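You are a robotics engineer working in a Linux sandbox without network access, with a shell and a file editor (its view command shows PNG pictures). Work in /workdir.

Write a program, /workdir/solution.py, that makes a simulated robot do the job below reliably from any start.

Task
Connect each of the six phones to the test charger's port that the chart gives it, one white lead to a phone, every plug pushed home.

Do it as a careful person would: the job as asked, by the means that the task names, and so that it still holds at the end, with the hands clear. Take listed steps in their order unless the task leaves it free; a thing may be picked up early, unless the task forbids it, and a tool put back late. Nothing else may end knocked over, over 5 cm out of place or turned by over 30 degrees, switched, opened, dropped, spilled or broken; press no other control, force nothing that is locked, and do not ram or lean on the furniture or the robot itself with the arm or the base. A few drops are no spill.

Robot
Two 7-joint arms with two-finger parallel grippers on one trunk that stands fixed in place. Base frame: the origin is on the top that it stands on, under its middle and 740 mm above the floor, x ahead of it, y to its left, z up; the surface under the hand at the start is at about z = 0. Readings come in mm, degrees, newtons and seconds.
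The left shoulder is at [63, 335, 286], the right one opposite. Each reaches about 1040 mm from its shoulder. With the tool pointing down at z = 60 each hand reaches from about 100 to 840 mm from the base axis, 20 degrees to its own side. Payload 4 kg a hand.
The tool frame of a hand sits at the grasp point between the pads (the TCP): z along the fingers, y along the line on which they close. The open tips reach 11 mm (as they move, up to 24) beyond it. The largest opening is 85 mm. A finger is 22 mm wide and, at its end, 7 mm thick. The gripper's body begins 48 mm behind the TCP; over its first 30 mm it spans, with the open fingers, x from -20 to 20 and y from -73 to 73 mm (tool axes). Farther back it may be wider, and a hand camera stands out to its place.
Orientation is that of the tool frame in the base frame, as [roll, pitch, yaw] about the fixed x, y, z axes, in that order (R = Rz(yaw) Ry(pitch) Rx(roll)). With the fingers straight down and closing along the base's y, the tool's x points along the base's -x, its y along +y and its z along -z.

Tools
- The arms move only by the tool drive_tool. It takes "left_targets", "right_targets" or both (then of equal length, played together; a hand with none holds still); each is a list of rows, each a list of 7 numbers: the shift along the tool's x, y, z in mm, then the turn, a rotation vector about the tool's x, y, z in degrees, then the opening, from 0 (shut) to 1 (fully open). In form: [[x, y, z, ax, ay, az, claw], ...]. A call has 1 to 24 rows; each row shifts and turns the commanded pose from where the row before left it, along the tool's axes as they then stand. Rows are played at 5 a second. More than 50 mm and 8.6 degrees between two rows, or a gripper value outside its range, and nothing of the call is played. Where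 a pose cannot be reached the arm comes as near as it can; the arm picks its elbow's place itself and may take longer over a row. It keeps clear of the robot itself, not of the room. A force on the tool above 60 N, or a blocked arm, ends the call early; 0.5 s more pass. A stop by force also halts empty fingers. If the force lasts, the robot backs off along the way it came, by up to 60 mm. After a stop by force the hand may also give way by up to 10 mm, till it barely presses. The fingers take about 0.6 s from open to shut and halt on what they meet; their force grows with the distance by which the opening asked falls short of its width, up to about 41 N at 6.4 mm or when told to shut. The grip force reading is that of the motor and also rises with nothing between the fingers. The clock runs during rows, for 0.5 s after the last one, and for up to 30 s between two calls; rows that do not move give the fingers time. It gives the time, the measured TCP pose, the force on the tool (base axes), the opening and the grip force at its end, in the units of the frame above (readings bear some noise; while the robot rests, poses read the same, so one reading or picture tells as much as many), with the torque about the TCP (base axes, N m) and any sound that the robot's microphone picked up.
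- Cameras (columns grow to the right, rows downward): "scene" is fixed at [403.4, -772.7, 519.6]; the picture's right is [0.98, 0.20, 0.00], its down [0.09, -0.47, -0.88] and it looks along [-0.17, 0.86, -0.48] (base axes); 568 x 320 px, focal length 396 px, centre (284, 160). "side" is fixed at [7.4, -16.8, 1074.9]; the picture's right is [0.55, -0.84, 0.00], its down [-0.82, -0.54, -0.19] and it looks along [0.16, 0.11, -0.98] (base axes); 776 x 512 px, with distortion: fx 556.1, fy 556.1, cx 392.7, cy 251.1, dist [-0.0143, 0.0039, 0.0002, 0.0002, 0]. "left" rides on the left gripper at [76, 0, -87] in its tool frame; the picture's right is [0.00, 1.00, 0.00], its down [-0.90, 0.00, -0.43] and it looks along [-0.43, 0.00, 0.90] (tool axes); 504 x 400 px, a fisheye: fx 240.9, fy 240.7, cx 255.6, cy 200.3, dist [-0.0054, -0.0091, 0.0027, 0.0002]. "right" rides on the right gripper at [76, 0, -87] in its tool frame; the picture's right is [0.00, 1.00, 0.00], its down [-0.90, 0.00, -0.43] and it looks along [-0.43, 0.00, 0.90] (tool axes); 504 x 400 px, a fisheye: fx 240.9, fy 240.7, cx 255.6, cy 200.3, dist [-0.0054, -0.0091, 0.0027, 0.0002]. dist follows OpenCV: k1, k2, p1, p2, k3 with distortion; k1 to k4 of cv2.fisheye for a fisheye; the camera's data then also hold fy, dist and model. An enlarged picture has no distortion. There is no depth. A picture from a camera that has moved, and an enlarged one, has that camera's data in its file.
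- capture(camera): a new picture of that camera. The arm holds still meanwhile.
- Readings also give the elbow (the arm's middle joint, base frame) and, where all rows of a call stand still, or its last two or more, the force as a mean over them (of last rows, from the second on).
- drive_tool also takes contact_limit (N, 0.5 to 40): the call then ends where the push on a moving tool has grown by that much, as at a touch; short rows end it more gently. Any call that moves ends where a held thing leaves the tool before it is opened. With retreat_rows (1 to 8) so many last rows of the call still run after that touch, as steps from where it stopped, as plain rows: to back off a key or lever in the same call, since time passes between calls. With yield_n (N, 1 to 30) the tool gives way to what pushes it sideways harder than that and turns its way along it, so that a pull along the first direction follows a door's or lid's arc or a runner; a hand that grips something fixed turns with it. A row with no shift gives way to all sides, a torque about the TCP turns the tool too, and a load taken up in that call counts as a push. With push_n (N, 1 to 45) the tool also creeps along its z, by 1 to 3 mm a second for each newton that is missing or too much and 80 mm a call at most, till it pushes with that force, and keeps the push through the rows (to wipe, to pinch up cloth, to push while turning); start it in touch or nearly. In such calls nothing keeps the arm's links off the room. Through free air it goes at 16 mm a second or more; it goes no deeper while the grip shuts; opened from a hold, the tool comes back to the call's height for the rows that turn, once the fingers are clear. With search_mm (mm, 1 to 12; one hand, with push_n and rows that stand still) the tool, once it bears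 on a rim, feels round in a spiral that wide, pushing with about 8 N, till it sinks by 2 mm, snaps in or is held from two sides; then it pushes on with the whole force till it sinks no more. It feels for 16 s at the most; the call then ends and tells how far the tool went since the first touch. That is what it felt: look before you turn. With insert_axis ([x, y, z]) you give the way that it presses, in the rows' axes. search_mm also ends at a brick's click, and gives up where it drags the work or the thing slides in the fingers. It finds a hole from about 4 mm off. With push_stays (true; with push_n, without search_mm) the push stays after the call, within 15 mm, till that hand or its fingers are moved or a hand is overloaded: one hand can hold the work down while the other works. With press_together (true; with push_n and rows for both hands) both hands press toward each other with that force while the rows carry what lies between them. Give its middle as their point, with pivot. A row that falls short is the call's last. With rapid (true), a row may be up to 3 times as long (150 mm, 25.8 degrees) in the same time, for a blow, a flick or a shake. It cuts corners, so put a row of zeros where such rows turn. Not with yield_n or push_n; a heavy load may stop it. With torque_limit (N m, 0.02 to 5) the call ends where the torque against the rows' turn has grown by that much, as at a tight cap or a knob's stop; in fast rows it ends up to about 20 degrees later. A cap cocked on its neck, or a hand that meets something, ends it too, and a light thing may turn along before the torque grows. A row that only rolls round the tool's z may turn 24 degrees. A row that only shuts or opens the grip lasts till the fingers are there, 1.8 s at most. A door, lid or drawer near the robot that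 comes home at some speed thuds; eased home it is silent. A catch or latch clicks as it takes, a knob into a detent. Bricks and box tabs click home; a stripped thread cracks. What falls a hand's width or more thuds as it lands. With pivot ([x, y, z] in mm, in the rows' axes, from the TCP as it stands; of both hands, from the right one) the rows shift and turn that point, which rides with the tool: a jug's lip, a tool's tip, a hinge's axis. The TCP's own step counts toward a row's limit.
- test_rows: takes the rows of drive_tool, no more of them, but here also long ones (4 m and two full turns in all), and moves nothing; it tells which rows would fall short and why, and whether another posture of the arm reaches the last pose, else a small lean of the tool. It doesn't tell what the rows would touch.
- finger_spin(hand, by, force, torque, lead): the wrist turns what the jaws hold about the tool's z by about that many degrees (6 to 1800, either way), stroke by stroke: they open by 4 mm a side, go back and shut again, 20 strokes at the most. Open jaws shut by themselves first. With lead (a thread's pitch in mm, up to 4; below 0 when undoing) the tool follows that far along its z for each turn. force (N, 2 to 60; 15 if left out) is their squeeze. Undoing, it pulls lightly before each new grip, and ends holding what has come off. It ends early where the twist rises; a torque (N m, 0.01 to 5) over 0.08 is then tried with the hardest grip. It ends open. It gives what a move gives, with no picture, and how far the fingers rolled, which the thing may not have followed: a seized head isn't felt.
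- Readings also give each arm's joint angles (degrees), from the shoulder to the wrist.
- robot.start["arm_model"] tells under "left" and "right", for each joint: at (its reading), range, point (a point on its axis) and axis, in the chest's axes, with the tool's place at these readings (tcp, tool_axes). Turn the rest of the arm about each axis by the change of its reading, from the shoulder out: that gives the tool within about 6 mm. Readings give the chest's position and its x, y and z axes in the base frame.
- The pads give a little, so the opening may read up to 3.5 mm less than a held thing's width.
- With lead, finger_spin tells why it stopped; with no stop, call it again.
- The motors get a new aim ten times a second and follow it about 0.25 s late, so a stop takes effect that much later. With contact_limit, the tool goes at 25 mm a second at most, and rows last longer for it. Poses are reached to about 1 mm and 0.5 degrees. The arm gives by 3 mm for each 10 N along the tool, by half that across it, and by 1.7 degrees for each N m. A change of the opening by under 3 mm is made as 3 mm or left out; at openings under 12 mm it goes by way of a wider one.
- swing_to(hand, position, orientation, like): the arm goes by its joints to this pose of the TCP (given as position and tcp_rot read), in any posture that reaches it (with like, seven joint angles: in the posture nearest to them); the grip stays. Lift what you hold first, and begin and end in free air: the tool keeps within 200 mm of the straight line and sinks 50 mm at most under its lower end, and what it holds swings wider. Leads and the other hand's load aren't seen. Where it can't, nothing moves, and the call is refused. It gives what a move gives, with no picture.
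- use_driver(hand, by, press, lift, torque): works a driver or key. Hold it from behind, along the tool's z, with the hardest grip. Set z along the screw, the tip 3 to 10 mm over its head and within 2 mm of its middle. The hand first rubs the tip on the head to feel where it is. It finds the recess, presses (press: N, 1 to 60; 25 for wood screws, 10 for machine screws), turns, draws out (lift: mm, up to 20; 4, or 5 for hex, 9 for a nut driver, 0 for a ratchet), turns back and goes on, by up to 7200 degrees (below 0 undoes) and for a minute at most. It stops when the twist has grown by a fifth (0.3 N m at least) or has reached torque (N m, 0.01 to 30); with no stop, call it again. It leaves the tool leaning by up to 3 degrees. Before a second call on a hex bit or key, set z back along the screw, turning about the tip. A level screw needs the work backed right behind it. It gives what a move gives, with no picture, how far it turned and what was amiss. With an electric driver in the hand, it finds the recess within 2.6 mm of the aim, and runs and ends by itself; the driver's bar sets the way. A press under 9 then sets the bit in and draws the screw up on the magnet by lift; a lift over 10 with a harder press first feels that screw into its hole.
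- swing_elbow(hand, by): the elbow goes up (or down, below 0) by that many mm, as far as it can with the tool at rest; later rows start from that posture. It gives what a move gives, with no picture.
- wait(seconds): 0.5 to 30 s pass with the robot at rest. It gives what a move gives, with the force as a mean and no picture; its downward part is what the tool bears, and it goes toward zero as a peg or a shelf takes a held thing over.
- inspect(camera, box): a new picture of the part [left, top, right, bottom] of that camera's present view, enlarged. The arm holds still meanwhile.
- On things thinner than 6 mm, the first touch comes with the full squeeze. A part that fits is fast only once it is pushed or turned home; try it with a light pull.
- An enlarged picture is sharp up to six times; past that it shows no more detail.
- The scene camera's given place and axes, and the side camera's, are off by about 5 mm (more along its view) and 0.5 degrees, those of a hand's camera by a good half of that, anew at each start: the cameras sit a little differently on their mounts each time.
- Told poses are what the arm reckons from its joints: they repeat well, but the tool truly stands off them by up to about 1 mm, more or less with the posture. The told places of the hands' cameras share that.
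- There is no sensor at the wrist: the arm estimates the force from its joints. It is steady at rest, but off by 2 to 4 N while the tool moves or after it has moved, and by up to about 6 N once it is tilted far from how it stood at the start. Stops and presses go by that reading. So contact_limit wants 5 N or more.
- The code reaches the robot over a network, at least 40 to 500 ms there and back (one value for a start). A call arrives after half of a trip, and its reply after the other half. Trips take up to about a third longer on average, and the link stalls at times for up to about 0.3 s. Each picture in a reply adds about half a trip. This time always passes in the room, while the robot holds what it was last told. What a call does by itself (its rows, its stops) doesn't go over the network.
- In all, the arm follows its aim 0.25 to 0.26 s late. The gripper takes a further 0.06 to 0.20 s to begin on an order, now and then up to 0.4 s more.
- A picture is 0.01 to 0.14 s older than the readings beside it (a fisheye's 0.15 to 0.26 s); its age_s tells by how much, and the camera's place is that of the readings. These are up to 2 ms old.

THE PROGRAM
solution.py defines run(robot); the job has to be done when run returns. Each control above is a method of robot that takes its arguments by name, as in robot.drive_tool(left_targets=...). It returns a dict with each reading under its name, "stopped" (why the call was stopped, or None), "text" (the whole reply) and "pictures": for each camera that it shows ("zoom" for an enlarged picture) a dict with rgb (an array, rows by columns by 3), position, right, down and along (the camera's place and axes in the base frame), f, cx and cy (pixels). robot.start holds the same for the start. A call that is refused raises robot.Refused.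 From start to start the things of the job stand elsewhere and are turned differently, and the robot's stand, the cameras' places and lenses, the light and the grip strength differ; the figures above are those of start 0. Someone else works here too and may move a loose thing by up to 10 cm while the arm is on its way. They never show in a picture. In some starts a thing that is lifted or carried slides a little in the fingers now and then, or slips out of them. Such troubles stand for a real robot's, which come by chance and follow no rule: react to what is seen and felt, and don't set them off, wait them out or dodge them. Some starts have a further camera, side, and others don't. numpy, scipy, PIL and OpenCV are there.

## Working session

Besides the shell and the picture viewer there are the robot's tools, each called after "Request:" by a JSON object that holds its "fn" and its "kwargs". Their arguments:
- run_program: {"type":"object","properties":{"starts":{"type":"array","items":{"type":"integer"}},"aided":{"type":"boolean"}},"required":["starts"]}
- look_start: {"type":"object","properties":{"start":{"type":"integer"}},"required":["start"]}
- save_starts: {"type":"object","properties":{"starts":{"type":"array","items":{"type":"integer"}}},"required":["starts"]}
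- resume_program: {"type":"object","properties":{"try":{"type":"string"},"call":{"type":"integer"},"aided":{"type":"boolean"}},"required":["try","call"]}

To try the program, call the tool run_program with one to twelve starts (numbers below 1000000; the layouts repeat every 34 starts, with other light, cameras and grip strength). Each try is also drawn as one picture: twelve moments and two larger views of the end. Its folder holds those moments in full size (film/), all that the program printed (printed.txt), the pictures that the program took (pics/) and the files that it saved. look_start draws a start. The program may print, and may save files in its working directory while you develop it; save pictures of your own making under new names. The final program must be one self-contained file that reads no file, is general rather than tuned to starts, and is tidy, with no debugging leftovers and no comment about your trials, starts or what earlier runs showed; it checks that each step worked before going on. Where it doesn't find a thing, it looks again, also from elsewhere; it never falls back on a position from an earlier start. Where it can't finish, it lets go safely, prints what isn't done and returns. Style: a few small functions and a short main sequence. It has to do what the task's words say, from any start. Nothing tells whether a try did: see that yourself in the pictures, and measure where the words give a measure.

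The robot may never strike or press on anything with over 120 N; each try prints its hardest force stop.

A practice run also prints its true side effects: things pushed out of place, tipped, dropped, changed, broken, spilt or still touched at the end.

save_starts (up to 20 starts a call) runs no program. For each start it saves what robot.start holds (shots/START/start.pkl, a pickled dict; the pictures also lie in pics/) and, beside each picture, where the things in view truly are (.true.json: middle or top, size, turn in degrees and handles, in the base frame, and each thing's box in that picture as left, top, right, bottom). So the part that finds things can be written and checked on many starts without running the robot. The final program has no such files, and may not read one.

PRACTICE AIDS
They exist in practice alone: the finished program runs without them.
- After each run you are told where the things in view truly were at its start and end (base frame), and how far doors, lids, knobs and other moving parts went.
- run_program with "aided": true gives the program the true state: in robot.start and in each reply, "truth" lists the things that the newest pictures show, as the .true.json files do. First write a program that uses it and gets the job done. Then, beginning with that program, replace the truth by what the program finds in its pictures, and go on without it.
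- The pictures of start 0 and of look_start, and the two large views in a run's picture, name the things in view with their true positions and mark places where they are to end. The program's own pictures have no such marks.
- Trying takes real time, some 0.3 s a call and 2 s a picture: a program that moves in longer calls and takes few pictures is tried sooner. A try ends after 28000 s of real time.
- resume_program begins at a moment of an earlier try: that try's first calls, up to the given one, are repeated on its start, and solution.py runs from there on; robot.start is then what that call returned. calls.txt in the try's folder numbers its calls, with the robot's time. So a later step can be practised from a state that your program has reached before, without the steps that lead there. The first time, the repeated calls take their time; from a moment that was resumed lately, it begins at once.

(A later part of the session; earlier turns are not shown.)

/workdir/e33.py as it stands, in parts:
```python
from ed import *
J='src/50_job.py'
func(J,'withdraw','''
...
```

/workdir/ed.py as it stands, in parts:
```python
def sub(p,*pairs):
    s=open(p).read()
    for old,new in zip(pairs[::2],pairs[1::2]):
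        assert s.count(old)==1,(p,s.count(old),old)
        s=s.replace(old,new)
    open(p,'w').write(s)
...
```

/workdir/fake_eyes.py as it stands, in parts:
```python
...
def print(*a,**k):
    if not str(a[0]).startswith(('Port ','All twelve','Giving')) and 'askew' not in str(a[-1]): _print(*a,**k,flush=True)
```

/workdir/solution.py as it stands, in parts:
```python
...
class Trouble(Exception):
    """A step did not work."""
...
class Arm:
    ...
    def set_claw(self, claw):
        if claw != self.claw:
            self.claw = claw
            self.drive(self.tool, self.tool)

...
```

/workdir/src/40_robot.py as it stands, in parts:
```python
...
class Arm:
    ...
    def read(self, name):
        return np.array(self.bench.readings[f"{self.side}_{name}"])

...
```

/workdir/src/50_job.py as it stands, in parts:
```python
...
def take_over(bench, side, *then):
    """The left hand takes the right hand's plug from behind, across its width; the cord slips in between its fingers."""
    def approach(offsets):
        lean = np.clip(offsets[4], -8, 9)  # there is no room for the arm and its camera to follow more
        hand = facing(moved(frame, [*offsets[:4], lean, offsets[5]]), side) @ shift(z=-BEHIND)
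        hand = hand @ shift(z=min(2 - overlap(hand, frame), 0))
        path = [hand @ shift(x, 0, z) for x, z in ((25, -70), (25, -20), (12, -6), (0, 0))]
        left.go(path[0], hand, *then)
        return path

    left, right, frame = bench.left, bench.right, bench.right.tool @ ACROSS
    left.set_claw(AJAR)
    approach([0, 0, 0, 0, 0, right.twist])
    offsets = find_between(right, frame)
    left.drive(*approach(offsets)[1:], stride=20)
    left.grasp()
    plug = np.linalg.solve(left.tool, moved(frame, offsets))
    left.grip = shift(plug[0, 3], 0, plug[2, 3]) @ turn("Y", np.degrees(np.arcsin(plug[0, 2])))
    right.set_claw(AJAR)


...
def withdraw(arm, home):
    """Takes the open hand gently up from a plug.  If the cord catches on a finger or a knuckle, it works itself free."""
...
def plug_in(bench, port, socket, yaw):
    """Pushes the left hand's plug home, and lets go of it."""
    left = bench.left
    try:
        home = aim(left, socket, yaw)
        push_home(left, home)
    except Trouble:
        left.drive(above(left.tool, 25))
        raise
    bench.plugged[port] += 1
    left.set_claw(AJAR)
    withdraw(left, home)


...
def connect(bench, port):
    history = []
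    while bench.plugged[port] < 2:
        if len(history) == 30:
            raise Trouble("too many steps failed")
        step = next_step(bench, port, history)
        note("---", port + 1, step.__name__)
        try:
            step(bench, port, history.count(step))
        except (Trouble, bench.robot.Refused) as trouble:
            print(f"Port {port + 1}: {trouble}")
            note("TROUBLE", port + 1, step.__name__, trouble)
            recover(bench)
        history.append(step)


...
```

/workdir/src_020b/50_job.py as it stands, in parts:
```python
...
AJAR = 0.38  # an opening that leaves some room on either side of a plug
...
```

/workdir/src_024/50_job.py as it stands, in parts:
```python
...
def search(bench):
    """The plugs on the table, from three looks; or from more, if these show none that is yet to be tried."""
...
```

```bash
cd /workdir && cat src/10_head.py src/15_pose.py src/20_view.py
```

```text
"""Connects each phone to the charger port that the chart gives it.

A lead lies flat, but its plugs go in upright.  So the right hand takes a plug
across its front and passes it to the left hand, which takes it from behind and
plugs it in.  The lead's other plug is caught while it hangs from the left hand.

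Lengths are in mm and angles in degrees.  Poses are 4 x 4 matrices.  A plug's
frame lies in the middle of its body, with z toward its tip and y across its width.
"""
import re
import warnings
from collections import namedtuple
from contextlib import suppress
from itertools import combinations

import cv2
import numpy as np
from scipy.optimize import linear_sum_assignment
from scipy.spatial.distance import cdist
from scipy.spatial.transform import Rotation

warnings.filterwarnings("ignore", "Gimbal lock")

LEFT, RIGHT = "left", "right"

# Offsets from the middle of their row, from left to right, which is from port 1 to port 6.
PORTS, PHONES, COLUMNS = (pitch * np.linspace(2.5, -2.5, 6) for pitch in (42, 80, 67.5))
CHARGER_TOP, PHONE_TOP = 38.5, 146.5


# ---------------------------------------------------------------- poses

def shift(x=0, y=0, z=0):
    matrix = np.eye(4)
    matrix[:3, 3] = x, y, z
    return matrix


def turn(axes, *angles):
    matrix = np.eye(4)
    matrix[:3, :3] = Rotation.from_euler(axes, angles if len(angles) > 1 else angles[0], degrees=True).as_matrix()
    return matrix


def pose(x, y, z, yaw, pitch=0):
    """A hand with its camera's side toward the bearing yaw, its fingers tilted from straight down toward that side."""
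    return shift(x, y, z) @ turn("ZYX", yaw, -pitch, 180)


def steps(start, goals, stride=40):
    """Poses in straight lines from start through the goals, near enough together for one row each."""
    path = []
    for goal in goals:
        way = goal[:3, 3] - start[:3, 3]
        twist = Rotation.from_matrix(start[:3, :3].T @ goal[:3, :3]).as_rotvec()
        count = int(np.ceil(max(np.linalg.norm(way) / stride, np.degrees(np.linalg.norm(twist)) / 7, 1e-3)))
        for part in np.arange(1, count + 1) / count:
            path.append(shift(*way * part) @ start)
            path[-1][:3, :3] = start[:3, :3] @ Rotation.from_rotvec(twist * part).as_matrix()
        start = goal
    return path


def grid(*ranges):
    return np.stack(np.meshgrid(*ranges, indexing="ij"), -1).reshape(-1, len(ranges)).astype(float)


def unit(vectors):
    return vectors / np.linalg.norm(vectors, axis=-1, keepdims=True)


def above(place, height):
    return shift(z=height) @ place


def moved(frame, offsets):
    """A frame shifted along its x, y and z, then tilted about its x and y, then twisted about its z."""
    return frame @ shift(*offsets[:3]) @ turn("XYZ", *offsets[3:])


def facing(plug, direction):
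    """Of a plug's two frames, the one whose x points more in a direction."""
    return plug if plug[:3, 0] @ direction > 0 else plug @ turn("Z", 180)


# ---------------------------------------------------------------- pictures

class View:
    """A hand camera's picture, sampled at points of the base frame."""

    def __init__(self, picture, camera):
        self.picture, self.position, self.axes = picture, camera[:3, 3], camera[:3, :3]
        self.colour = np.log(picture["rgb"].astype(np.float32) + 8)
        self.soft, self.grey = cv2.GaussianBlur(self.colour, (0, 0), 1), self.colour.mean(2)
        self.white = self.colour[..., 0] - self.colour[..., 2] + 0.3 * self.grey  # as against the blue table

    def pixel(self, points):
        picture = self.picture
        x, y, z = np.moveaxis((points - self.position) @ self.axes, -1, 0)
        if picture.get("model") == "fisheye":
            radius = np.hypot(x, y) + 1e-9
            angle = np.arctan2(radius, z)
            scale = angle * np.polyval([*picture["dist"][::-1], 1], angle ** 2) / radius
        else:
            scale = 1 / np.maximum(z, 1e-3)
        return np.stack([picture["cx"] + picture["f"] * x * scale,
                         picture["cy"] + picture.get("fy", picture["f"]) * y * scale], -1)

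    def sample(self, image, points):
        """The image's values at a two-dimensional array of points."""
        return cv2.remap(image, self.pixel(points).astype(np.float32), None, cv2.INTER_LINEAR,
                         borderMode=cv2.BORDER_REPLICATE)

    def reader(self, image, plane=np.eye(4)):
        """A function that reads the image at a thing's points, for many places (x, y, turn) of it on a plane."""
        def read(places, points):
            x, y, turn = places.T[:, :, None]
            flat = x + 1j * y + np.exp(1j * np.radians(turn)) * (points[:, 0] + 1j * points[:, 1])
            spots = np.stack(np.broadcast_arrays(flat.real, flat.imag, points[:, 2]), -1)
            return self.sample(image, spots @ plane[:3, :3].T + plane[:3, 3])
        return read


def in_parts(score, trials):
    return np.concatenate([score(part) for part in np.array_split(trials, len(trials) // 4000 + 1)])


def best_fit(score, guess, spans, counts):
    """The parameters near a guess that score highest, by ever finer grids, and their score."""
    guess, spans, counts = (np.array(value, float) for value in (guess, spans, counts))
    for _ in range(4):
        trials = guess + grid(*(np.linspace(-span, span, 2 * int(count) + 1) for span, count in zip(spans, counts)))
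        scores = in_parts(score, trials)
        guess, spans, counts = trials[scores.argmax()], spans / np.maximum(counts, 1), np.minimum(counts, 3)
    return guess, scores.max()


def contrast(first, second, enough=0.5):
    return np.minimum(np.linalg.norm(first - second, axis=-1), enough).mean(1)


def find_phones(view):
    """The place of the row of phones, how well it fits, and the phones' colours from left to right."""
    read = view.reader(view.colour)

    def score(places):
        face = lambda across, height: read(places, grid([-4.5], PHONES + across, [height + 1.5]))
        middle = face(0, 125)
        edges = sum(contrast(middle, face(*spot)) for spot in ((38, 125), (-38, 125), (0, 158), (0, 84), (0, 101)))
        flaws = sum(contrast(middle, face(*spot)) for spot in ((27, 125), (-27, 125), (15, 138), (0, 70), (0, 50)))
        return edges - flaws

    place, fit = best_fit(score, [450, 200, 0], [90, 300, 6], [18, 75, 2])
    return place, fit, np.median(read(place[None], grid([-4.5], PHONES, range(114, 136, 3))).reshape(6, -1, 3), 1)


def find_chart(view, phones):
    """How well the chart behind the phones fits, and its colours from port 1 on."""
    read = view.reader(view.colour)

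    def row(places, across, height):
        return read(places, grid([0.62 * height], COLUMNS + across, [154 + height]))

    def score(places):
        middle, paper = row(places, 0, 0), np.maximum(row(places, 21, 0), row(places, -21, 0))
        words = np.mean([paper - row(places, across, -30) for across in (-12, -4, 4, 12)], (0, 3))
        flaws = sum(contrast(middle, row(places, *spot)) for spot in ((8, 13), (-8, 13), (8, -13), (-8, -13)))
        return 2 * contrast(middle, paper) + 2 * np.minimum(words.min(1), 0.2) - flaws - contrast(paper, row(places, 0, -50))

    place, fit = best_fit(score, phones + [135, 0, 0], [50, 110, 9], [12, 28, 5])
    return fit, np.median([row(place[None], across, height)[0] for across in (-5, 5) for height in (-10, 0, 10)], 0)


def find_charger(view, guess):
    """The place of the charger's row of ports, by its ends, digits, front edge and slots; None if it does not fit well."""
    digits, gaps = [-27, -21, -15], np.r_[PORTS + 21, -126]

    def score(places):
        def lighter(image, first, second, enough):
            first, second = (view.reader(image)(places, grid(*points, [CHARGER_TOP])) for points in (first, second))
            return np.clip((first - second) / enough, -1, 1).mean(1)

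        ends = [lighter(view.white, *([[-28, -20, -12, -4], [side * y]] for y in (129, 138)), 0.25) for side in (-1, 1)]
        return (2 * np.minimum(*ends) + sum(lighter(view.grey, (digits, PORTS + y), (digits, PORTS), 0.4) for y in (-14, 14))
                + lighter(view.grey, ([-30], gaps), ([-38], gaps), 0.3) + lighter(view.grey, ([-8], PORTS), ([0], PORTS), 0.4) / 2)

    place, fit = best_fit(score, guess, [70, 100, 21], [23, 25, 10])
    note("charger", place, fit)
    return place if fit > 4.3 else None


def pair_up(chart, phones):
    """For each port, the number from the left of the phone that has its colour."""
    chart, phones = (colours - colours.mean(0) for colours in (chart, phones))
    return linear_sum_assignment(((chart[:, None] - phones) ** 2).sum(2))[1]


def camera_error(view, tool):
    """How far a hand's camera stands off its told place (tool axes), from the light strips on its open fingers."""
    grey, length = cv2.GaussianBlur(np.exp(view.grey), (0, 0), 0.7), np.arange(-22, 0, 3)

    def score(errors):
        def level(across, along):
            points = grid([11], np.r_[across, np.negative(across)], along) - errors[:, None]
            return view.sample(grey, points @ tool[:3, :3].T + tool[:3, 3]).mean(1)

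        return sum(np.maximum(edge, 0) ** 0.5 for step in (0.4, 1.2) for edge in (
            level([44.5 + step], length) - level([44.5 - step], length),
            level([49.5 - step], length) - level([49.5 + step], length),
            level([46, 47, 48], [-25 + 2 * step]) - level([46, 47, 48], [-25 - 2 * step]))) / level([44, 47, 50], length) ** 0.5

    return best_fit(score, [0, 0, 0], [8, 7, 10], [12, 10, 10])


Pattern = namedtuple("Pattern", "points shape enough")


def pattern(first, last, half_width, enough):
    """Points round a white thing that lies on the table along x, the brightness expected at them, and the least fit."""
    points = grid(np.arange(first, last + 1, 2), np.arange(-11, 12, 2), [0])
    shape = np.clip((half_width(points[:, 0]) - abs(points[:, 1])) / 2 + 0.5, 0, 1)
    return Pattern(points, unit(shape - shape.mean()), enough)


PLUG = pattern(-31, 27, lambda x: np.select([x > end for end in (19, 12, -12, -19)], [-1, 4.33, 6.5, 2.7], 1.75), 0.77)
CORD = pattern(-15, 15, lambda x: 1.75, 0.6)


def fit_lying(view, thing, *search):
    """The place near a guess (see `best_fit`) of a plug or a piece of cord on the table, and how well it fits."""
    read = view.reader(view.white, shift(z=4))

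    def score(places):
        seen = read(places, thing.points)
        return seen @ thing.shape / np.sqrt(seen.var(1) * len(thing.shape) + 0.3)

    return best_fit(score, *search)


def find_lying(view, thing, *ranges):
    """Plugs or pieces of cord on the table within ranges of x and y, as rows of x, y and turn; the clearest first."""
    xs, ys = (np.arange(low, high, 2) for low, high in ranges)
    image = view.reader(view.white, shift(z=4))(grid(xs, [0], [0]), grid([0], ys, [0]))
    blobs = cv2.GaussianBlur(image, (0, 0), 2) - cv2.GaussianBlur(image, (0, 0), 6)
    peaks = np.flatnonzero((blobs == cv2.dilate(blobs, np.ones((13, 13)))) & (blobs > 0.06))
    spots = grid(xs, ys, [90])[peaks[np.argsort(-blobs.flat[peaks])][:36]]
    fits, found = [fit_lying(view, thing, spot, [8, 8, 180 if thing is PLUG else 85], [3, 3, 15]) for spot in spots], []
    for place, fit in sorted(fits, key=lambda best: -best[1]):
        if fit > thing.enough and all(np.linalg.norm(place[:2] - other[:2]) > 10 for other in found):
            found.append(place)
    return found


def find_socket(view, socket, span):
    """The pose of the socket near a guess, and how well it fits: a dark slot in a lighter rim."""
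    read = view.reader(cv2.GaussianBlur(view.grey, (0, 0), 1), socket)
    length, ends = np.linspace(-3.6, 3.6, 5), [-0.7, 0.7]

    def score(places):
        level = lambda across, along: read(places, grid(across, along, [0])).mean(1)
        sides = [level([sign * 2.05], length) - level([sign * 1.2], length) for sign in (-1, 1)]
        sides += [level(ends, [sign * 5.0]) - level(ends, [sign * 4.1]) for sign in (-1, 1)]
        return np.mean(sides, 0) + np.min(sides, 0)

    (x, y, _), fit = best_fit(score, [0, 0, 0], [span, span, 0], [4 * span, 4 * span, 0])
    return socket @ shift(x, y), fit


def plug_edges(eyes):
    """For eyes in a plug's frame: points on its edges, the way out across each, and how many of their faces show."""
    across = unit(np.cross(eyes, [0, 0, 1]))[:, None] * [[1], [-1]]
    lines = [np.sign(across) * [2.2, 4.7, 0] + 1.8 * across + [0, 0, z] for z in range(-11, 12, 3)]
    lines += [radius * across + [0, 0, z] for z, radius in ((-16, 2.6), (-18.5, 2.3), (-22, 1.75))]
    points, outs, faces = [*lines], [across] * len(lines), [np.ones((len(eyes), 2 * len(lines)))]
    rim = np.vstack([grid([-4, 4], [-4, -1.5, 1.5, 4], [0]), grid([-1.5, 1.5], [-6.5, 6.5], [0]),
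                     grid([-3.5, 3.5], [-6, 6], [0])])
    sides = unit(np.sign(rim) * (abs(rim) > [3, 5, 0]))
    for end in np.array([[0, 0, -1], [0, 0, 1]]):
        rays = eyes[:, None] - rim - 12 * end
        out = unit(np.cross(rays, np.cross(sides, end)))
        points.append(eyes[:, None] - rays)
        outs.append(out * np.sign((out * (sides + end)).sum(2, keepdims=True)))
        faces.append(1 * (rays @ end > 0) + ((rays * sides).sum(2) > 0))
    return np.hstack(points), np.hstack(outs), np.hstack(faces)


def plug_fit(view, places, axes, step):
    """How well a picture shows a plug's edges, give or take a step, for many poses of it."""
    points, outs, faces = plug_edges(((view.position - places)[:, None] @ axes)[:, 0])
    inner, outer = (view.sample(view.soft, places[:, None] + (points + side * outs) @ axes.swapaxes(1, 2))
                    for side in (-step, step))
    whiter = np.tanh((inner - outer) @ [11, 1, -9]) * (faces == 1)
    strength = np.tanh(5 * np.linalg.norm(inner - outer, axis=2)) * (faces > 0)
    return (whiter.sum(1) / (faces == 1).sum(1) + strength.sum(1) / (faces > 0).sum(1)) / 2


def locate_plug(views, frame, spans, twist=0, count=8000, held=True):
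    """The offsets of a plug in the air from a frame (see `moved`), within spans, and how well they fit."""
    def score(offsets):
        places = offsets[:, :3] @ frame[:3, :3].T + frame[:3, 3]
        axes = frame[:3, :3] @ Rotation.from_euler("XYZ", offsets[:, 3:], degrees=True).as_matrix()
        slip = abs(offsets) @ [0, 0, 0.02, 0, 0.004, 0]  # a held plug has most likely stayed as it was taken
        return np.mean([plug_fit(view, places, axes, step) for view in views], 0) - held * slip

    random, middle = np.random.default_rng(0), np.array([0, 0, 0, 0, 0, twist])
    trials = random.uniform(middle - spans, middle + spans, (count, 6))
    for step, kept in zip(np.geomspace(2.5, 0.35, 12), np.geomspace(200, 10, 12).astype(int)):
        fits = in_parts(score, trials)
        best = np.argsort(-fits)[:kept]
        first, second, third = trials[random.choice(best, (3, 1000))]
        stray = random.normal(size=(1000, 6)) * step * [0.4, 0.4, 0.4, 1.5, 1.5, 3]
        stray += (second - third) * random.uniform(0, 0.7, (1000, 1)) ** 2
        trials = np.vstack([trials[best], np.clip(first + stray, middle - spans, middle + spans)])
    return trials[0], fits.max()


def run_up(view, plug, ahead):
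    """The way from a grip on a lying plug to where the table ahead of it is bare enough for the fingers to land."""
    runs, read = np.arange(0, 54 - ahead, 12), view.reader(view.white, shift(z=4))
    soles = [grid(np.arange(-12, 13, 2) + ahead + run, [-18, -15, -12, 12, 15, 18], [0]) for run in runs]
    seen = np.array([read(plug[None, :3], sole)[0] for sole in soles])
    clutter = np.percentile(abs(seen - np.median(seen)), 92, axis=1)
    return turn("Z", plug[2])[:3, 0] * runs[np.argmin(clutter + runs / 150)]


def find_held(view, tool, guess):
    """The pose in the tool of a plug that is held from behind, as deep as a guess; by the edges of its body and tip."""
    read, depth = view.reader(view.soft, tool @ turn("X", 90)), guess[2, 3]

    def score(trials):
        places = np.c_[trials[:, 0], np.full(len(trials), depth), trials[:, 1]]

        def edge(out, along, across):
            inner, outer = (read(places, grid([out + side], [along], [-across, across])) for side in (-0.3, 0.3))
            return contrast(inner, outer, 0.3)

        flaws = np.sort([edge(4, along, 3) for along in np.arange(-9, 10)], 0)[-2:].sum(0)
        return (edge(1.2, 18.2, 3) - edge(1.2, 18.2, 5.2) + edge(4, 11.7, 3) + edge(4, 11.3, 5.2) + 2 * edge(4, -11.7, 3)
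                - flaws - ((trials[:, 0] - guess[0, 3]) / 20) ** 2 - (trials[:, 1] / 40) ** 2)

    (x, lean), fit = best_fit(score, [0, 0], [9, 20], [45, 20])
    note("held", depth, x, -lean, fit)
    return shift(x, 0, depth) @ turn("Y", -lean)
```

```bash
cd /workdir && cat src/30_arm.py src/40_robot.py; cat build.py; cat sm.sh
```

```text
# ---------------------------------------------------------------- postures

UPPER_ARM, FOREARM, HAND = 421, 314.5, 309.5
SHOULDER = {LEFT: np.array([60, 335, 286]), RIGHT: np.array([60, -335, 286])}
SENSE = {LEFT: np.array([-1, 1, 1, 1, 1, 1, 1]), RIGHT: np.array([1, 1, -1, 1, -1, 1, -1])}
JOINT_LIMITS = np.array([175, 126, 175, 145, 175, 117, 175])
JOINT_MARGINS = np.array([10, 10, 10, 2, 10, 6, 10])
# Balls (x, y, z, radius) in the tool frame that enclose the wrist, the hand and its camera.
HAND_BALLS = np.array([[0, 0, -255, 47], [0, 0, -200, 47], [0, 0, -150, 47], [0, 0, -105, 45], [-30, 0, -100, 27],
                       [50, 0, -98, 27], [78, 0, -98, 27], [0, 45, -68, 20], [0, -45, -68, 20], [0, 0, -25, 22],
                       [0, 12, 5, 12], [0, -12, 5, 12]])


def chain(side, joints):
    """For postures in rows: the joints' places and axes, and the tool's place and axes."""
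    place, axes = np.tile(SHOULDER[side], (len(joints), 1)), np.tile(np.eye(3), (len(joints), 1, 1))
    places, hinges = [], []
    for joint, length in enumerate((0, 0, UPPER_ARM, 0, FOREARM, 0, HAND)):
        hinge = np.eye(3)[2 - joint % 2] * SENSE[side][joint]
        places.append(place)
        hinges.append(axes @ hinge)
        axes = axes @ Rotation.from_rotvec(joints[:, joint, None] * hinge, degrees=True).as_matrix()
        place = place + length * axes[:, :, 2]
    return np.stack(places, 1), np.stack(hinges, 1), place, axes * [-1, -1, 1]


def postures(side, goal):
    """Joint angles that put the tool at a pose, for all the places of the elbow."""
    wrist = goal[:3, 3] - HAND * goal[:3, 2] - SHOULDER[side]
    reach = np.linalg.norm(wrist)
    if not UPPER_ARM - FOREARM < reach < UPPER_ARM + FOREARM:
        return np.zeros((0, 7))
    along = (UPPER_ARM ** 2 + reach ** 2 - FOREARM ** 2) / (2 * reach)
    up = np.cross(np.cross(wrist, [0, 0, 1]), wrist)
    up *= np.sqrt(UPPER_ARM ** 2 - along ** 2) / np.linalg.norm(up)
    swivels = Rotation.from_rotvec(np.outer(np.arange(-88, 90, 5), wrist / reach), degrees=True)
    upper = (wrist * along / reach + swivels.apply(up)) / UPPER_ARM
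    lower = (wrist - upper * UPPER_ARM) / FOREARM
    bend = np.arccos(upper[0] @ lower[0])
    hinge = np.cross(upper, lower) / np.sin(bend)
    frames = [Rotation.from_matrix(np.stack([np.cross(hinge, link), hinge, link], -1)) for link in (upper, lower)]
    last = frames[1].inv() * Rotation.from_matrix(goal[:3, :3] * [-1, -1, 1])
    angles = np.degrees(np.c_[frames[0].as_euler("ZYZ"), np.full(len(upper), bend), last.as_euler("ZYZ")])
    for first in (0, 4):
        flipped = angles.copy()
        flipped[:, first:first + 3] = angles[:, first:first + 3] * [1, -1, 1] + [180, 0, 180]
        angles = np.vstack([angles, flipped])
    angles = (angles * SENSE[side] + 180) % 360 - 180
    return angles[(abs(angles) < JOINT_LIMITS - JOINT_MARGINS).all(1)]


def follow(side, joints, goal):
    """Where postures come to when the tool takes a short step to a pose, moving the joints least."""
    for _ in range(3):
        places, hinges, place, axes = chain(side, joints)
        error = np.c_[goal[:3, 3] - place, 1000 * Rotation.from_matrix(goal[:3, :3] @ axes.swapaxes(1, 2)).as_rotvec()]
        rates = np.concatenate([np.cross(hinges, place[:, None] - places), 1000 * hinges], 2)
        change = rates @ np.linalg.solve(rates.swapaxes(1, 2) @ rates + 10 * np.eye(6), error[..., None])
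        joints = joints + np.degrees(change[..., 0])
    return joints, (np.linalg.norm(error, axis=1) < 3) & (abs(joints) < JOINT_LIMITS - JOINT_MARGINS).all(1)


def balls(side, joints):
    """For postures in rows, the middles of balls that enclose the arm; and their radii."""
    places, _, place, axes = chain(side, joints)
    links = [places[:, a] + (places[:, b] - places[:, a]) * part for a, b in ((0, 3), (3, 5)) for part in np.arange(2, 9) / 8]
    hand = place[:, None] + HAND_BALLS[:, :3] @ axes.swapaxes(1, 2)
    return np.concatenate([np.stack(links, 1), hand], 1), np.r_[[52] * 7, [47] * 7, HAND_BALLS[:, 3]]


def base(side):
    return np.linspace(SHOULDER[side] * [1, 1, 0], SHOULDER[side], 6)


def furniture(phones, ports):
    """Boxes (lowest corner, highest corner) that the arms have to keep out of."""
    (x, y), far = phones[:2], 3000
    return np.array([
        [[-far, -far, -far], [far, far, -20]],  # table
        [[-far, y + 475, -far], [far, far, far]],  # left wall
        [[-far, -far, -far], [-190, far, far]],  # behind the robot
        [[x + 270, -far, -far], [far, far, far]],  # front wall
        [[x + 80, y - 280, 0], [far, y + 280, 150]], [[x + 150, y - 280, 0], [far, y + 280, 275]],  # chart
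        [[x + 20, -far, 0], [far, y - 280, 130]],  # bottles and cards
        [[x - 255, y - 660, 0], [x + 20, y - 410, 33]],  # caddy
        [[x - 6, y - 235, 0], [x + 6, y + 235, PHONE_TOP]], [[x - 18, y - 245, 0], [x + 18, y + 245, 45]],  # rack
        [[-100, -28, 0], [85, 28, 75]], [[-100, -30, 0], [10, 30, 1100]],  # the camera's pole
        *([port - [35, 31, CHARGER_TOP], port + [35, 31, 0]] for port in ports)])


def arch(port, phone):
    """The box round a finished cord, which rises from its sockets and bows to the left."""
    return [np.minimum(port, phone) - [60, 30, CHARGER_TOP], np.maximum(port, phone) + [40, 90, 90]]


def box_gaps(boxes, middles, radii):
    outside = np.maximum(boxes[:, 0] - middles[:, :, None], middles[:, :, None] - boxes[:, 1])
    return np.linalg.norm(np.maximum(outside, 0), axis=3).min(2, initial=np.inf) - radii


class Planner:
    """Finds ways for an arm: out of the furniture, off the other arm's balls, and as far as can be clear of arches."""

    def __init__(self, side, joints, boxes, arches, others, farthest):
        self.side, self.joints, self.farthest = side, joints, farthest
        self.boxes, self.arches, self.others = boxes, arches, others

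    def gaps(self, joints):
        middles, radii = balls(self.side, joints)
        apart = np.linalg.norm(middles[:, :, None] - self.others[:, :3], axis=3) - self.others[:, 3]
        trunk = np.concatenate([middles[:, :4], np.tile(base(self.side), (len(joints), 1, 1))], 1)
        own = np.linalg.norm(middles[:, -12:, None] - trunk[:, None], axis=3).min(2) - 50 - radii[-12:]
        return np.c_[own, box_gaps(self.boxes, middles, radii), apart.min(2) - radii]

    def snarl(self, joints):
        return crowding(np.maximum(box_gaps(self.arches, *balls(self.side, joints)), 0))

    def starts(self, goals, starts=None):
        """Postures for the first goal from which the tool can go straight on through the rest, and their costs."""
        starts = ends = postures(self.side, goals[0]) if starts is None else starts
        costs = np.zeros((len(starts), 2))
        for step in steps(goals[0], goals):
            if not len(starts):
                break
            ends, reached = follow(self.side, ends, step)
            gaps = self.gaps(ends)[:, :-8]  # the hands themselves may meet
            strain = 2 * np.maximum(abs(ends) - JOINT_LIMITS + 25, 0).sum(1)
            costs = np.maximum(costs, np.c_[crowding(gaps) + strain, self.snarl(ends)])
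            starts, ends, costs = (part[reached & (gaps.min(1) > 0)] for part in (starts, ends, costs))
        return starts, costs.sum(1)

    def swing_costs(self, vias, ends, room):
        """The costs of swings by the joints through one posture to another, for those in rows that leave enough room."""
        here, there = chain(self.side, self.joints[None])[2], chain(self.side, ends)[2]
        costs, closest = 0, np.minimum(np.minimum(self.gaps(self.joints[None]), self.gaps(ends)) - 3, room)
        for part in np.linspace(0.05, 0.95, 19):
            between = vias + (self.joints - vias) * max(1 - 2 * part, 0) + (ends - vias) * max(2 * part - 1, 0)
            tools, gaps = chain(self.side, between)[2], self.gaps(between)
            astray = np.linalg.norm(tools - here - (there - here) * part, axis=1)
            sunk = np.maximum(np.minimum(here, there) - tools, 0)[:, 2]
            beyond = np.maximum(tools[:, 0] - self.farthest, 0)
            costs += crowding(gaps) + self.snarl(between) + (astray / 40) ** 2 + (sunk / 15) ** 2 + (beyond / 8) ** 2
            costs[(gaps < closest)[:, :-8].any(1)] = np.inf
        return costs / 8 + (abs(vias - self.joints).max(1) + abs(ends - vias).max(1)) / 5

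    def route(self, goals, attempt):
        """Postures to swing through to the first goal, or none; later attempts take more and more of a detour."""
        ends, costs = self.starts(goals)
        if not len(ends):
            return []
        costs += abs(ends[:, 0:6:2]).sum(1) / 4 - chain(self.side, ends)[0][:, 3, 2] / 5
        random, order = np.random.default_rng(attempt), np.argsort(costs + abs(ends - self.joints).max(1) / 5)
        tried = np.r_[order[:0 if attempt else 60], random.choice(order[:20 * attempt + 20], 250)]
        detours = random.normal(size=(len(tried), 7)) * np.r_[[0] * (len(tried) - 250), np.linspace(5 * attempt + 5, 45, 250)][:, None]
        vias = np.clip((self.joints + ends[tried]) / 2 + detours, 3 - JOINT_LIMITS, JOINT_LIMITS - 3)
        costs = costs[tried] + self.swing_costs(vias, ends[tried], 25 - 7 * attempt) + 15 * detours.any(1)
        best = costs.argmin()
        if np.isinf(costs[best]):
            return []
        if detours[best].any():
            return self.stages(self.joints, vias[best]) + self.stages(vias[best], ends[tried[best]])
        return self.stages(self.joints, ends[tried[best]])

    def stages(self, start, end):
        """Cuts a swing into parts, each of which keeps the tool near a straight line."""
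        tools = chain(self.side, np.linspace(start, end, 13))[2]
        astray = np.linalg.norm(tools - np.linspace(tools[0], tools[-1], 13), axis=1).max()
        if astray < 160 and tools[:, 2].min() > tools[[0, -1], 2].min() - 35:
            return [end]
        return self.stages(start, (start + end) / 2) + self.stages((start + end) / 2, end)


def crowding(gaps):
    return 60 * np.exp(-gaps / 20).sum(1)


def obstacle(side, joints):
    """Balls (x, y, z, radius) that enclose an arm: six for its base, then the rest."""
    middles, radii = balls(side, joints[None])
    return np.c_[np.vstack([base(side), middles[0]]), np.r_[[48] * 6, radii]]


def within_reach(side, goal):
    """The goal, with the hand leaning out from the shoulder if it is far away."""
    wrist = goal[:3, 3] - HAND * goal[:3, 2] - SHOULDER[side]
    bearing, lean = np.degrees(np.arctan2(wrist[1], wrist[0])), np.clip((np.linalg.norm(wrist) - 600) / 5, 0, 30)
    return shift(*goal[:3, 3]) @ turn("ZYZ", bearing, -lean, -bearing) @ shift(*-goal[:3, 3]) @ goal


# ---------------------------------------------------------------- the robot

PARKED = {LEFT: pose(520, 335, 520, 0, 45), RIGHT: pose(420, -335, 420, 0, 20)}
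LANE = 265  # the x of the free strip before the charger, where the hands meet
WIDE, THICK, TIP = 13, 8, 7  # a plug's body, and the length of its tip
ANY = 2000  # farther than any move
AJAR = 0.4  # an opening that leaves some room on either side of a plug


class Trouble(Exception):
    """A step did not work."""


class Bench:
    """The robot, its newest readings, and what it has found and done on the bench."""

    def __init__(self, robot):
        self.robot, self.readings = robot, robot.start
        self.left, self.right = Arm(self, LEFT), Arm(self, RIGHT)
        self.arms = {LEFT: self.left, RIGHT: self.right}
        self.phones = np.array([400, max(self.left.tool[1, 3] - 380, 0), 0])  # as near as the walls can be
        self.charger = self.pairs = None
        self.plugged = [0] * 6  # for each port, how many plugs of its lead are home
        self.lying = []  # the plugs that were last seen on the table
        self.missed = []  # those that the fingers have failed to get
        self.sounds = []  # a plug goes home with a snap, and comes out with a pop

    def call(self, control, may_stop=False, **arguments):
        reply = getattr(self.robot, control)(**arguments)
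        self.sounds += re.findall(r"\b(snap|pop)\b", reply["text"].partition("heard:")[2])
        if "left_position" in reply:
            self.readings = reply
        if reply["stopped"] and not may_stop:
            raise Trouble(reply["stopped"])
        return reply

    def port(self, number):
        x, y, yaw = self.charger
        return shift(x, y, CHARGER_TOP) @ turn("Z", yaw) @ shift(y=PORTS[number])

    def phone(self, port):
        x, y, yaw = self.phones
        return shift(x, y, PHONE_TOP) @ turn("Z", yaw) @ shift(y=PHONES[self.pairs[port]])

    def within_cord(self, place, length):
        """Whether a place on the table is so near to the phone whose lead has a loose end, if there is one."""
        return all(np.linalg.norm(place[:2] - self.phone(port)[:2, 3]) < length for port in range(6) if self.plugged[port] == 1)

    def boxes(self):
        ports = [] if self.charger is None else [self.port(number)[:3, 3] for number in range(6)]
        arches = [arch(ports[port], self.phone(port)[:3, 3]) for port in range(6) if self.plugged[port] == 2]
        plugs = [self.phone(port)[:3, 3] + [[-5, -8, 0], [5, 8, 45]] for port in range(6) if self.plugged[port] == 2]
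        return np.array([*furniture(self.phones, ports), *plugs]), np.reshape(arches, (-1, 2, 3))


class Arm:
    """An arm with its hand and camera."""

    def __init__(self, bench, side):
        self.bench, self.side, self.claw = bench, side, 1.0
        self.grip = np.eye(4)  # the pose in the tool of the plug that it holds
        camera = np.eye(4)
        camera[:3] = np.column_stack([bench.readings["pictures"][side][key] for key in ("right", "down", "along", "position")])
        self.mount = np.linalg.solve(self.tool, camera)

    def read(self, name):
        return np.array(self.bench.readings[f"{self.side}_{name}"])

    @property
    def other(self):
        return self.bench.left if self.side == RIGHT else self.bench.right

    @property
    def tool(self):
        return shift(*self.read("position")) @ turn("xyz", *self.read("tcp_rot"))

    @property
    def holds(self):
        return self.claw == 0 and THICK - 1.5 < self.read("opening") < WIDE + 4

    @property
    def across(self):
        """Across which of a plug's sizes the fingers are shut, if they lie flat on its body."""
        opening = self.read("opening")
        return WIDE if -1.1 < opening - WIDE < 0.7 else THICK if -1.1 < opening - THICK < 0.1 else None

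    @property
    def twist(self):
        """How far a held plug is likely to be twisted from lying with its width between the fingers."""
        return 90 * (self.read("opening") < THICK + 2.5)

    def drive(self, *goals, stride=40, **options):
        """Goes through the goals in straight lines; returns whether it was stopped on the way."""
        path = steps(self.tool, goals, stride)
        moves = [np.linalg.solve(start, end) for start, end in zip([self.tool] + path, path)]
        rows = [[*move[:3, 3].tolist(), *Rotation.from_matrix(move[:3, :3]).as_rotvec(degrees=True).tolist(), self.claw]
                for move in moves]
        return any(self.bench.call("drive_tool", **{f"{self.side}_targets": rows[first:first + 24]}, **options)["stopped"]
                   for first in range(0, len(rows), 24))

    def set_claw(self, claw):
        if claw != self.claw:
            self.claw = claw
            self.drive(self.tool, self.tool)

    def planner(self, alone=False):
        """A planner for the arm; a lead that hangs from its hand is kept away from the phones."""
        others = obstacle(self.other.side, self.other.read("joint angles"))[:6 if alone else None]
        return Planner(self.side, self.read("joint angles"), *self.bench.boxes(), others, LANE + 35 if self.holds else np.inf)

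    def can_drive(self, *goals):
        return len(self.planner().starts([self.tool, *goals], self.read("joint angles")[None])[0]) > 0

    def swing(self, joints, goal=None):
        """Swings to a posture; in two halves, if the robot finds no way for the whole."""
        _, _, (place,), (axes,) = chain(self.side, joints[None])
        if goal is not None:
            place, axes = goal[:3, 3], goal[:3, :3]
        try:
            self.bench.call("swing_to", hand=self.side, position=place.tolist(), like=joints.tolist(),
                            orientation=Rotation.from_matrix(axes).as_euler("xyz", degrees=True).tolist())
        except self.bench.robot.Refused:
            if abs(joints - self.read("joint angles")).max() < 25:
                raise
            self.swing((joints + self.read("joint angles")) / 2)
            self.swing(joints, goal)

    def go(self, *goals, near=90):
        """Goes to the first goal, in a posture from which the rest can be reached in straight lines.

        A goal that is near is itself reached in a straight line, if that can be done.
        """
        if len(steps(self.tool, goals[:1], 15)) <= near / 15 and self.can_drive(*goals):
            return self.drive(goals[0])
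        for attempt in range(4):
            route = self.planner().route(goals, attempt)
            with suppress(self.bench.robot.Refused):
                for joints in route:
                    self.swing(joints, goals[0] if joints is route[-1] else None)
                if route:
                    return
        raise Trouble(f"the {self.side} arm has no way to {goals[0][:3, 3].round()}")

    def park(self):
        if not np.allclose(self.tool, PARKED[self.side], atol=5):
            self.go(PARKED[self.side])

    def grasp(self):
        """Shuts the fingers on a plug; if they get none, opens them and backs off."""
        self.set_claw(0)
        note("closed", self.side, self.read("opening"))
        if not self.holds:
            self.let_go(60)
            raise Trouble(f"the {self.side} hand did not get the plug")

    def let_go(self, back):
        self.set_claw(AJAR)
        self.drive(self.tool @ shift(z=-back))

    def look(self, box=None):
        reply = self.bench.call("inspect", camera=self.side, box=box) if box else self.bench.call("capture", camera=self.side)
        return View(reply["pictures"]["zoom" if box else self.side], self.tool @ self.mount)
import sys,glob,re
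code=''.join(open(f).read() for f in sorted(glob.glob('/workdir/src/*.py')))
if sys.argv[1]=='final':
    code=''.join(l for l in code.splitlines(True) if not re.match(r'\s*(note|snap|overview)\(',l))
else:
    code+=f'\nSNAPS={"nosnap" not in sys.argv};DEV=None\n'+open('/workdir/dev_tail.py').read()
    for a in sys.argv[2:]:
        if a.endswith('.py'): code+=open(a).read()
compile(code,'s','exec');open('/workdir/solution.py','w').write(code);print(len(code.splitlines()),'lines')
for d in runs/$1_start*/; do s=${d#*start}; echo "== ${s%/}: $(grep -E "TROUBLE|pop|FINISHED|GIVING|caught|drag|Error" $d/log.txt | sed -E 's/^ *([0-9]+) +[0-9]+ /\1:/; s/TROUBLE //; s/the plug did not go home/nothome/; s/drag .*/drag/; s/FINISHED/FIN/; s/the plug sits askew in the fingers/askew/' | cut -c1-70 | head -${2:-14} | tr '\n' '|')"; done
```

```bash
cd /workdir && grep -h -E " close " runs/031_*/log.txt runs/032_*/log.txt runs/030_*/log.txt | head -5; python3 - <<'E'
import glob,re
rows=[]
for f in sorted(glob.glob('runs/03[0-2]_*/log.txt')+glob.glob('runs/028_*/log.txt')):
    L=open(f).read().splitlines()
    step=None
    for i,l in enumerate(L):
        if ' --- ' in l: step=l.split()[-1]
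        if re.search(r'\bclose \[',l):
            fit=float(l.split()[-1])
            ok=True
            for m in L[i+1:]:
                if ' --- ' in m: break
                if 'TROUBLE' in m: ok=False
            rows.append((fit,step,ok,f.split('/')[1]))
rows.sort()
print(len(rows))
for r in rows[:50]: print(r)
E
```

```text
 55   147 close [0.32 0.12 0.00] 2.55
 73   165 close [0.01 0.10 0.00] 2.58
 99   205 close [0.84 -0.26 0.00] 2.75
171   390 close [0.46 0.11 0.00] 2.37
217   458 close [-0.17 -0.55 0.00] 2.71
614
(0.42, 'plug_charger', False, '028_start40')
(0.43, 'plug_charger', False, '028_start40')
(0.44, 'plug_charger', False, '028_start40')
(0.46, 'plug_charger', False, '028_start40')
(0.47, 'plug_charger', False, '028_start40')
(0.52, 'plug_charger', False, '028_start40')
(0.67, 'plug_charger', False, '030_start75')
(0.82, 'plug_phone', True, '030_start73')
(0.84, 'plug_phone', False, '030_start73')
(0.88, 'plug_phone', True, '028_start49')
(0.9, 'plug_phone', False, '030_start73')
(0.98, 'plug_phone', False, '028_start49')
(1.06, 'plug_phone', True, '031_start117')
(1.28, 'plug_phone', True, '028_start35')
(1.95, 'plug_charger', True, '032_start135')
(2.18, 'plug_phone', True, '032_start130')
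(2.25, 'plug_phone', True, '031_start111')
(2.25, 'plug_phone', True, '031_start116')
(2.26, 'plug_phone', True, '032_start133')
(2.31, 'plug_phone', True, '031_start103')
(2.32, 'plug_phone', True, '030_start73')
(2.32, 'plug_phone', True, '030_start92')
(2.33, 'plug_phone', True, '031_start106')
(2.33, 'plug_phone', True, '032_start122')
(2.33, 'plug_phone', True, '032_start134')
(2.35, 'plug_phone', True, '030_start71')
(2.36, 'plug_phone', False, '028_start38')
(2.36, 'plug_phone', True, '031_start106')
(2.36, 'plug_phone', True, '031_start120')
(2.37, 'plug_phone', True, '031_start102')
(2.37, 'plug_phone', True, '031_start102')
(2.37, 'plug_phone', True, '032_start132')
(2.38, 'plug_phone', True, '030_start71')
(2.38, 'plug_phone', True, '030_start71')
(2.39, 'plug_phone', False, '032_start122')
(2.39, 'plug_phone', True, '030_start70')
(2.39, 'plug_phone', True, '030_start70')
(2.39, 'plug_phone', True, '030_start84')
(2.39, 'plug_phone', True, '031_start109')
(2.39, 'plug_phone', True, '031_start111')
(2.4, 'plug_phone', True, '028_start42')
(2.4, 'plug_phone', True, '028_start52')
(2.4, 'plug_phone', True, '028_start54')
(2.4, 'plug_phone', True, '030_start73')
(2.4, 'plug_phone', True, '031_start112')
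(2.4, 'plug_phone', True, '032_start122')
(2.4, 'plug_phone', True, '032_start143')
(2.41, 'plug_phone', True, '032_start135')
(2.42, 'plug_phone', True, '028_start48')
(2.42, 'plug_phone', True, '030_start79')
```

```bash
cd /workdir && python3 - <<'E'
from ed import sub
sub('src/50_job.py','if len(history) == 30:','if len(history) == 40:')
sub('src/50_job.py','''    """Pushes the left hand's plug home, and lets go of it."""
    left = bench.left
''','''    """Pushes the left hand's plug home, and lets go of it."""
    left, pops = bench.left, bench.sounds.count("pop")
''')
sub('src/50_job.py','''    left.set_claw(AJAR)
    withdraw(left, home)
''','''    left.set_claw(AJAR)
    withdraw(left, home)
    if bench.sounds.count("pop") > pops:
        bench.sounds.remove("pop")
        bench.plugged[port] -= 1
        raise Trouble("the plug came out again")
''')
sub('src/10_head.py','from itertools import combinations\n','')
E
grep -n combinations src/*.py dev_tail.py fake.py; python3 build.py dev && timeout 500 python3 fake.py 21 26 -t | tail -8; cp -r src src_037; python3 build.py dev; tail -5 solution.py; cat dev_tail.py
```

```text
1365 lines
21 [475.  -7.   0.] [369.  -0.  12.] 10 T 1005 cpu 52 r r r r r r
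26 [469.  95.   0.] [387.  92.   6.] 10 T 1050 cpu 45 l r r r r r
1365 lines
def run(robot):
    p = Proxy(robot)
    try: (DEV or _run)(p)
    except Exception: note(traceback.format_exc(limit=-4))
    note('END real', time.time() - T0); pickle.dump(REC, open('rec.pkl', 'wb'))


# ---- dev only
import traceback, pickle, time, os
np.set_printoptions(precision=1, suppress=True, linewidth=200)
LOG = open('log.txt', 'w', buffering=1); CLOCK = [0, 0]; T0 = time.time(); REC = []
def fmt(a):
    if isinstance(a, (float, np.floating)): return f'{a:.2f}'
    if isinstance(a, np.ndarray): return '[' + ' '.join(f'{v:.1f}' if abs(v) > 1.5 else f'{v:.2f}' for v in a.ravel()) + ']'
    if isinstance(a, (list, tuple)): return '(' + ' '.join(map(fmt, a)) + ')'
    return str(a)
def note(*a): LOG.write(f'{CLOCK[1]:3d} {CLOCK[0]:5.0f} ' + ' '.join(map(fmt, a)) + '\n')
def print(*a): pass
def snap(arm):
    if SNAPS: arm.look([206, 180, 306, 280])
def overview(bench):
    if SNAPS and 'side' in bench.robot.start['pictures']: bench.robot.capture(camera='side')
class Proxy:
    def __init__(s, r): s.r = r; s.start = r.start; s.Refused = r.Refused
    def __getattr__(s, name):
        def f(**k):
            CLOCK[1] += 1
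            try: r = getattr(s.r, name)(**k)
            except s.Refused as e:
                note('  REFUSED', name, str(e)[:60], *([np.array(REC[-1][k['hand']+'_joint angles']) if REC and 'left_position' in REC[-1] else '', np.array(k['like']), np.array(k['position'])] if 'like' in k else [])); CLOCK[1] -= 1; raise
            CLOCK[0] = r.get('clock', CLOCK[0])
            REC.append(dict(n=CLOCK[1], name=name, args=k, real=time.time() - T0, **{a: b for a, b in r.items() if a not in ('pictures', 'arm_model')}))
            heard = [l for l in r['text'].split('\n') if 'heard' in l]
            if r['stopped'] and not ('contact_limit' in k or 'push_n' in k) or heard: note('  !', name, r['stopped'] if 'push_n' not in k else '', *heard)
            if name == 'swing_to':
                d = abs(np.array(r[k['hand'] + '_joint angles']) - k['like']).max()
                if d > 30: note('  swing off like', d, np.array(k['like']), np.array(r[k['hand'] + '_joint angles']))
            if CLOCK[1] % 10 == 0: pickle.dump(REC, open('rec.pkl', 'wb'))
            return r
        return f
def save_state(bench, tag):
    pickle.dump(dict(phones=bench.phones, charger=bench.charger, pairs=bench.pairs, mounts=(bench.left.mount, bench.right.mount)), open('state.pkl', 'wb'))
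def resumed(robot, path, claws=(0, 0)):
    st = pickle.load(open(path, 'rb'))
    robot.start = dict(robot.start, pictures=pickle.load(open('/workdir/shots/0/start.pkl', 'rb'))['pictures'])
    b = Bench(robot); b.phones, b.charger, b.pairs = st['phones'], st['charger'], st['pairs']
    b.left.mount, b.right.mount = st['mounts']; b.left.claw, b.right.claw = claws
    return b
_run = run
def run(robot):
    p = Proxy(robot)
    try: (DEV or _run)(p)
    except Exception: note(traceback.format_exc(limit=-4))
    note('END real', time.time() - T0); pickle.dump(REC, open('rec.pkl', 'wb'))
```

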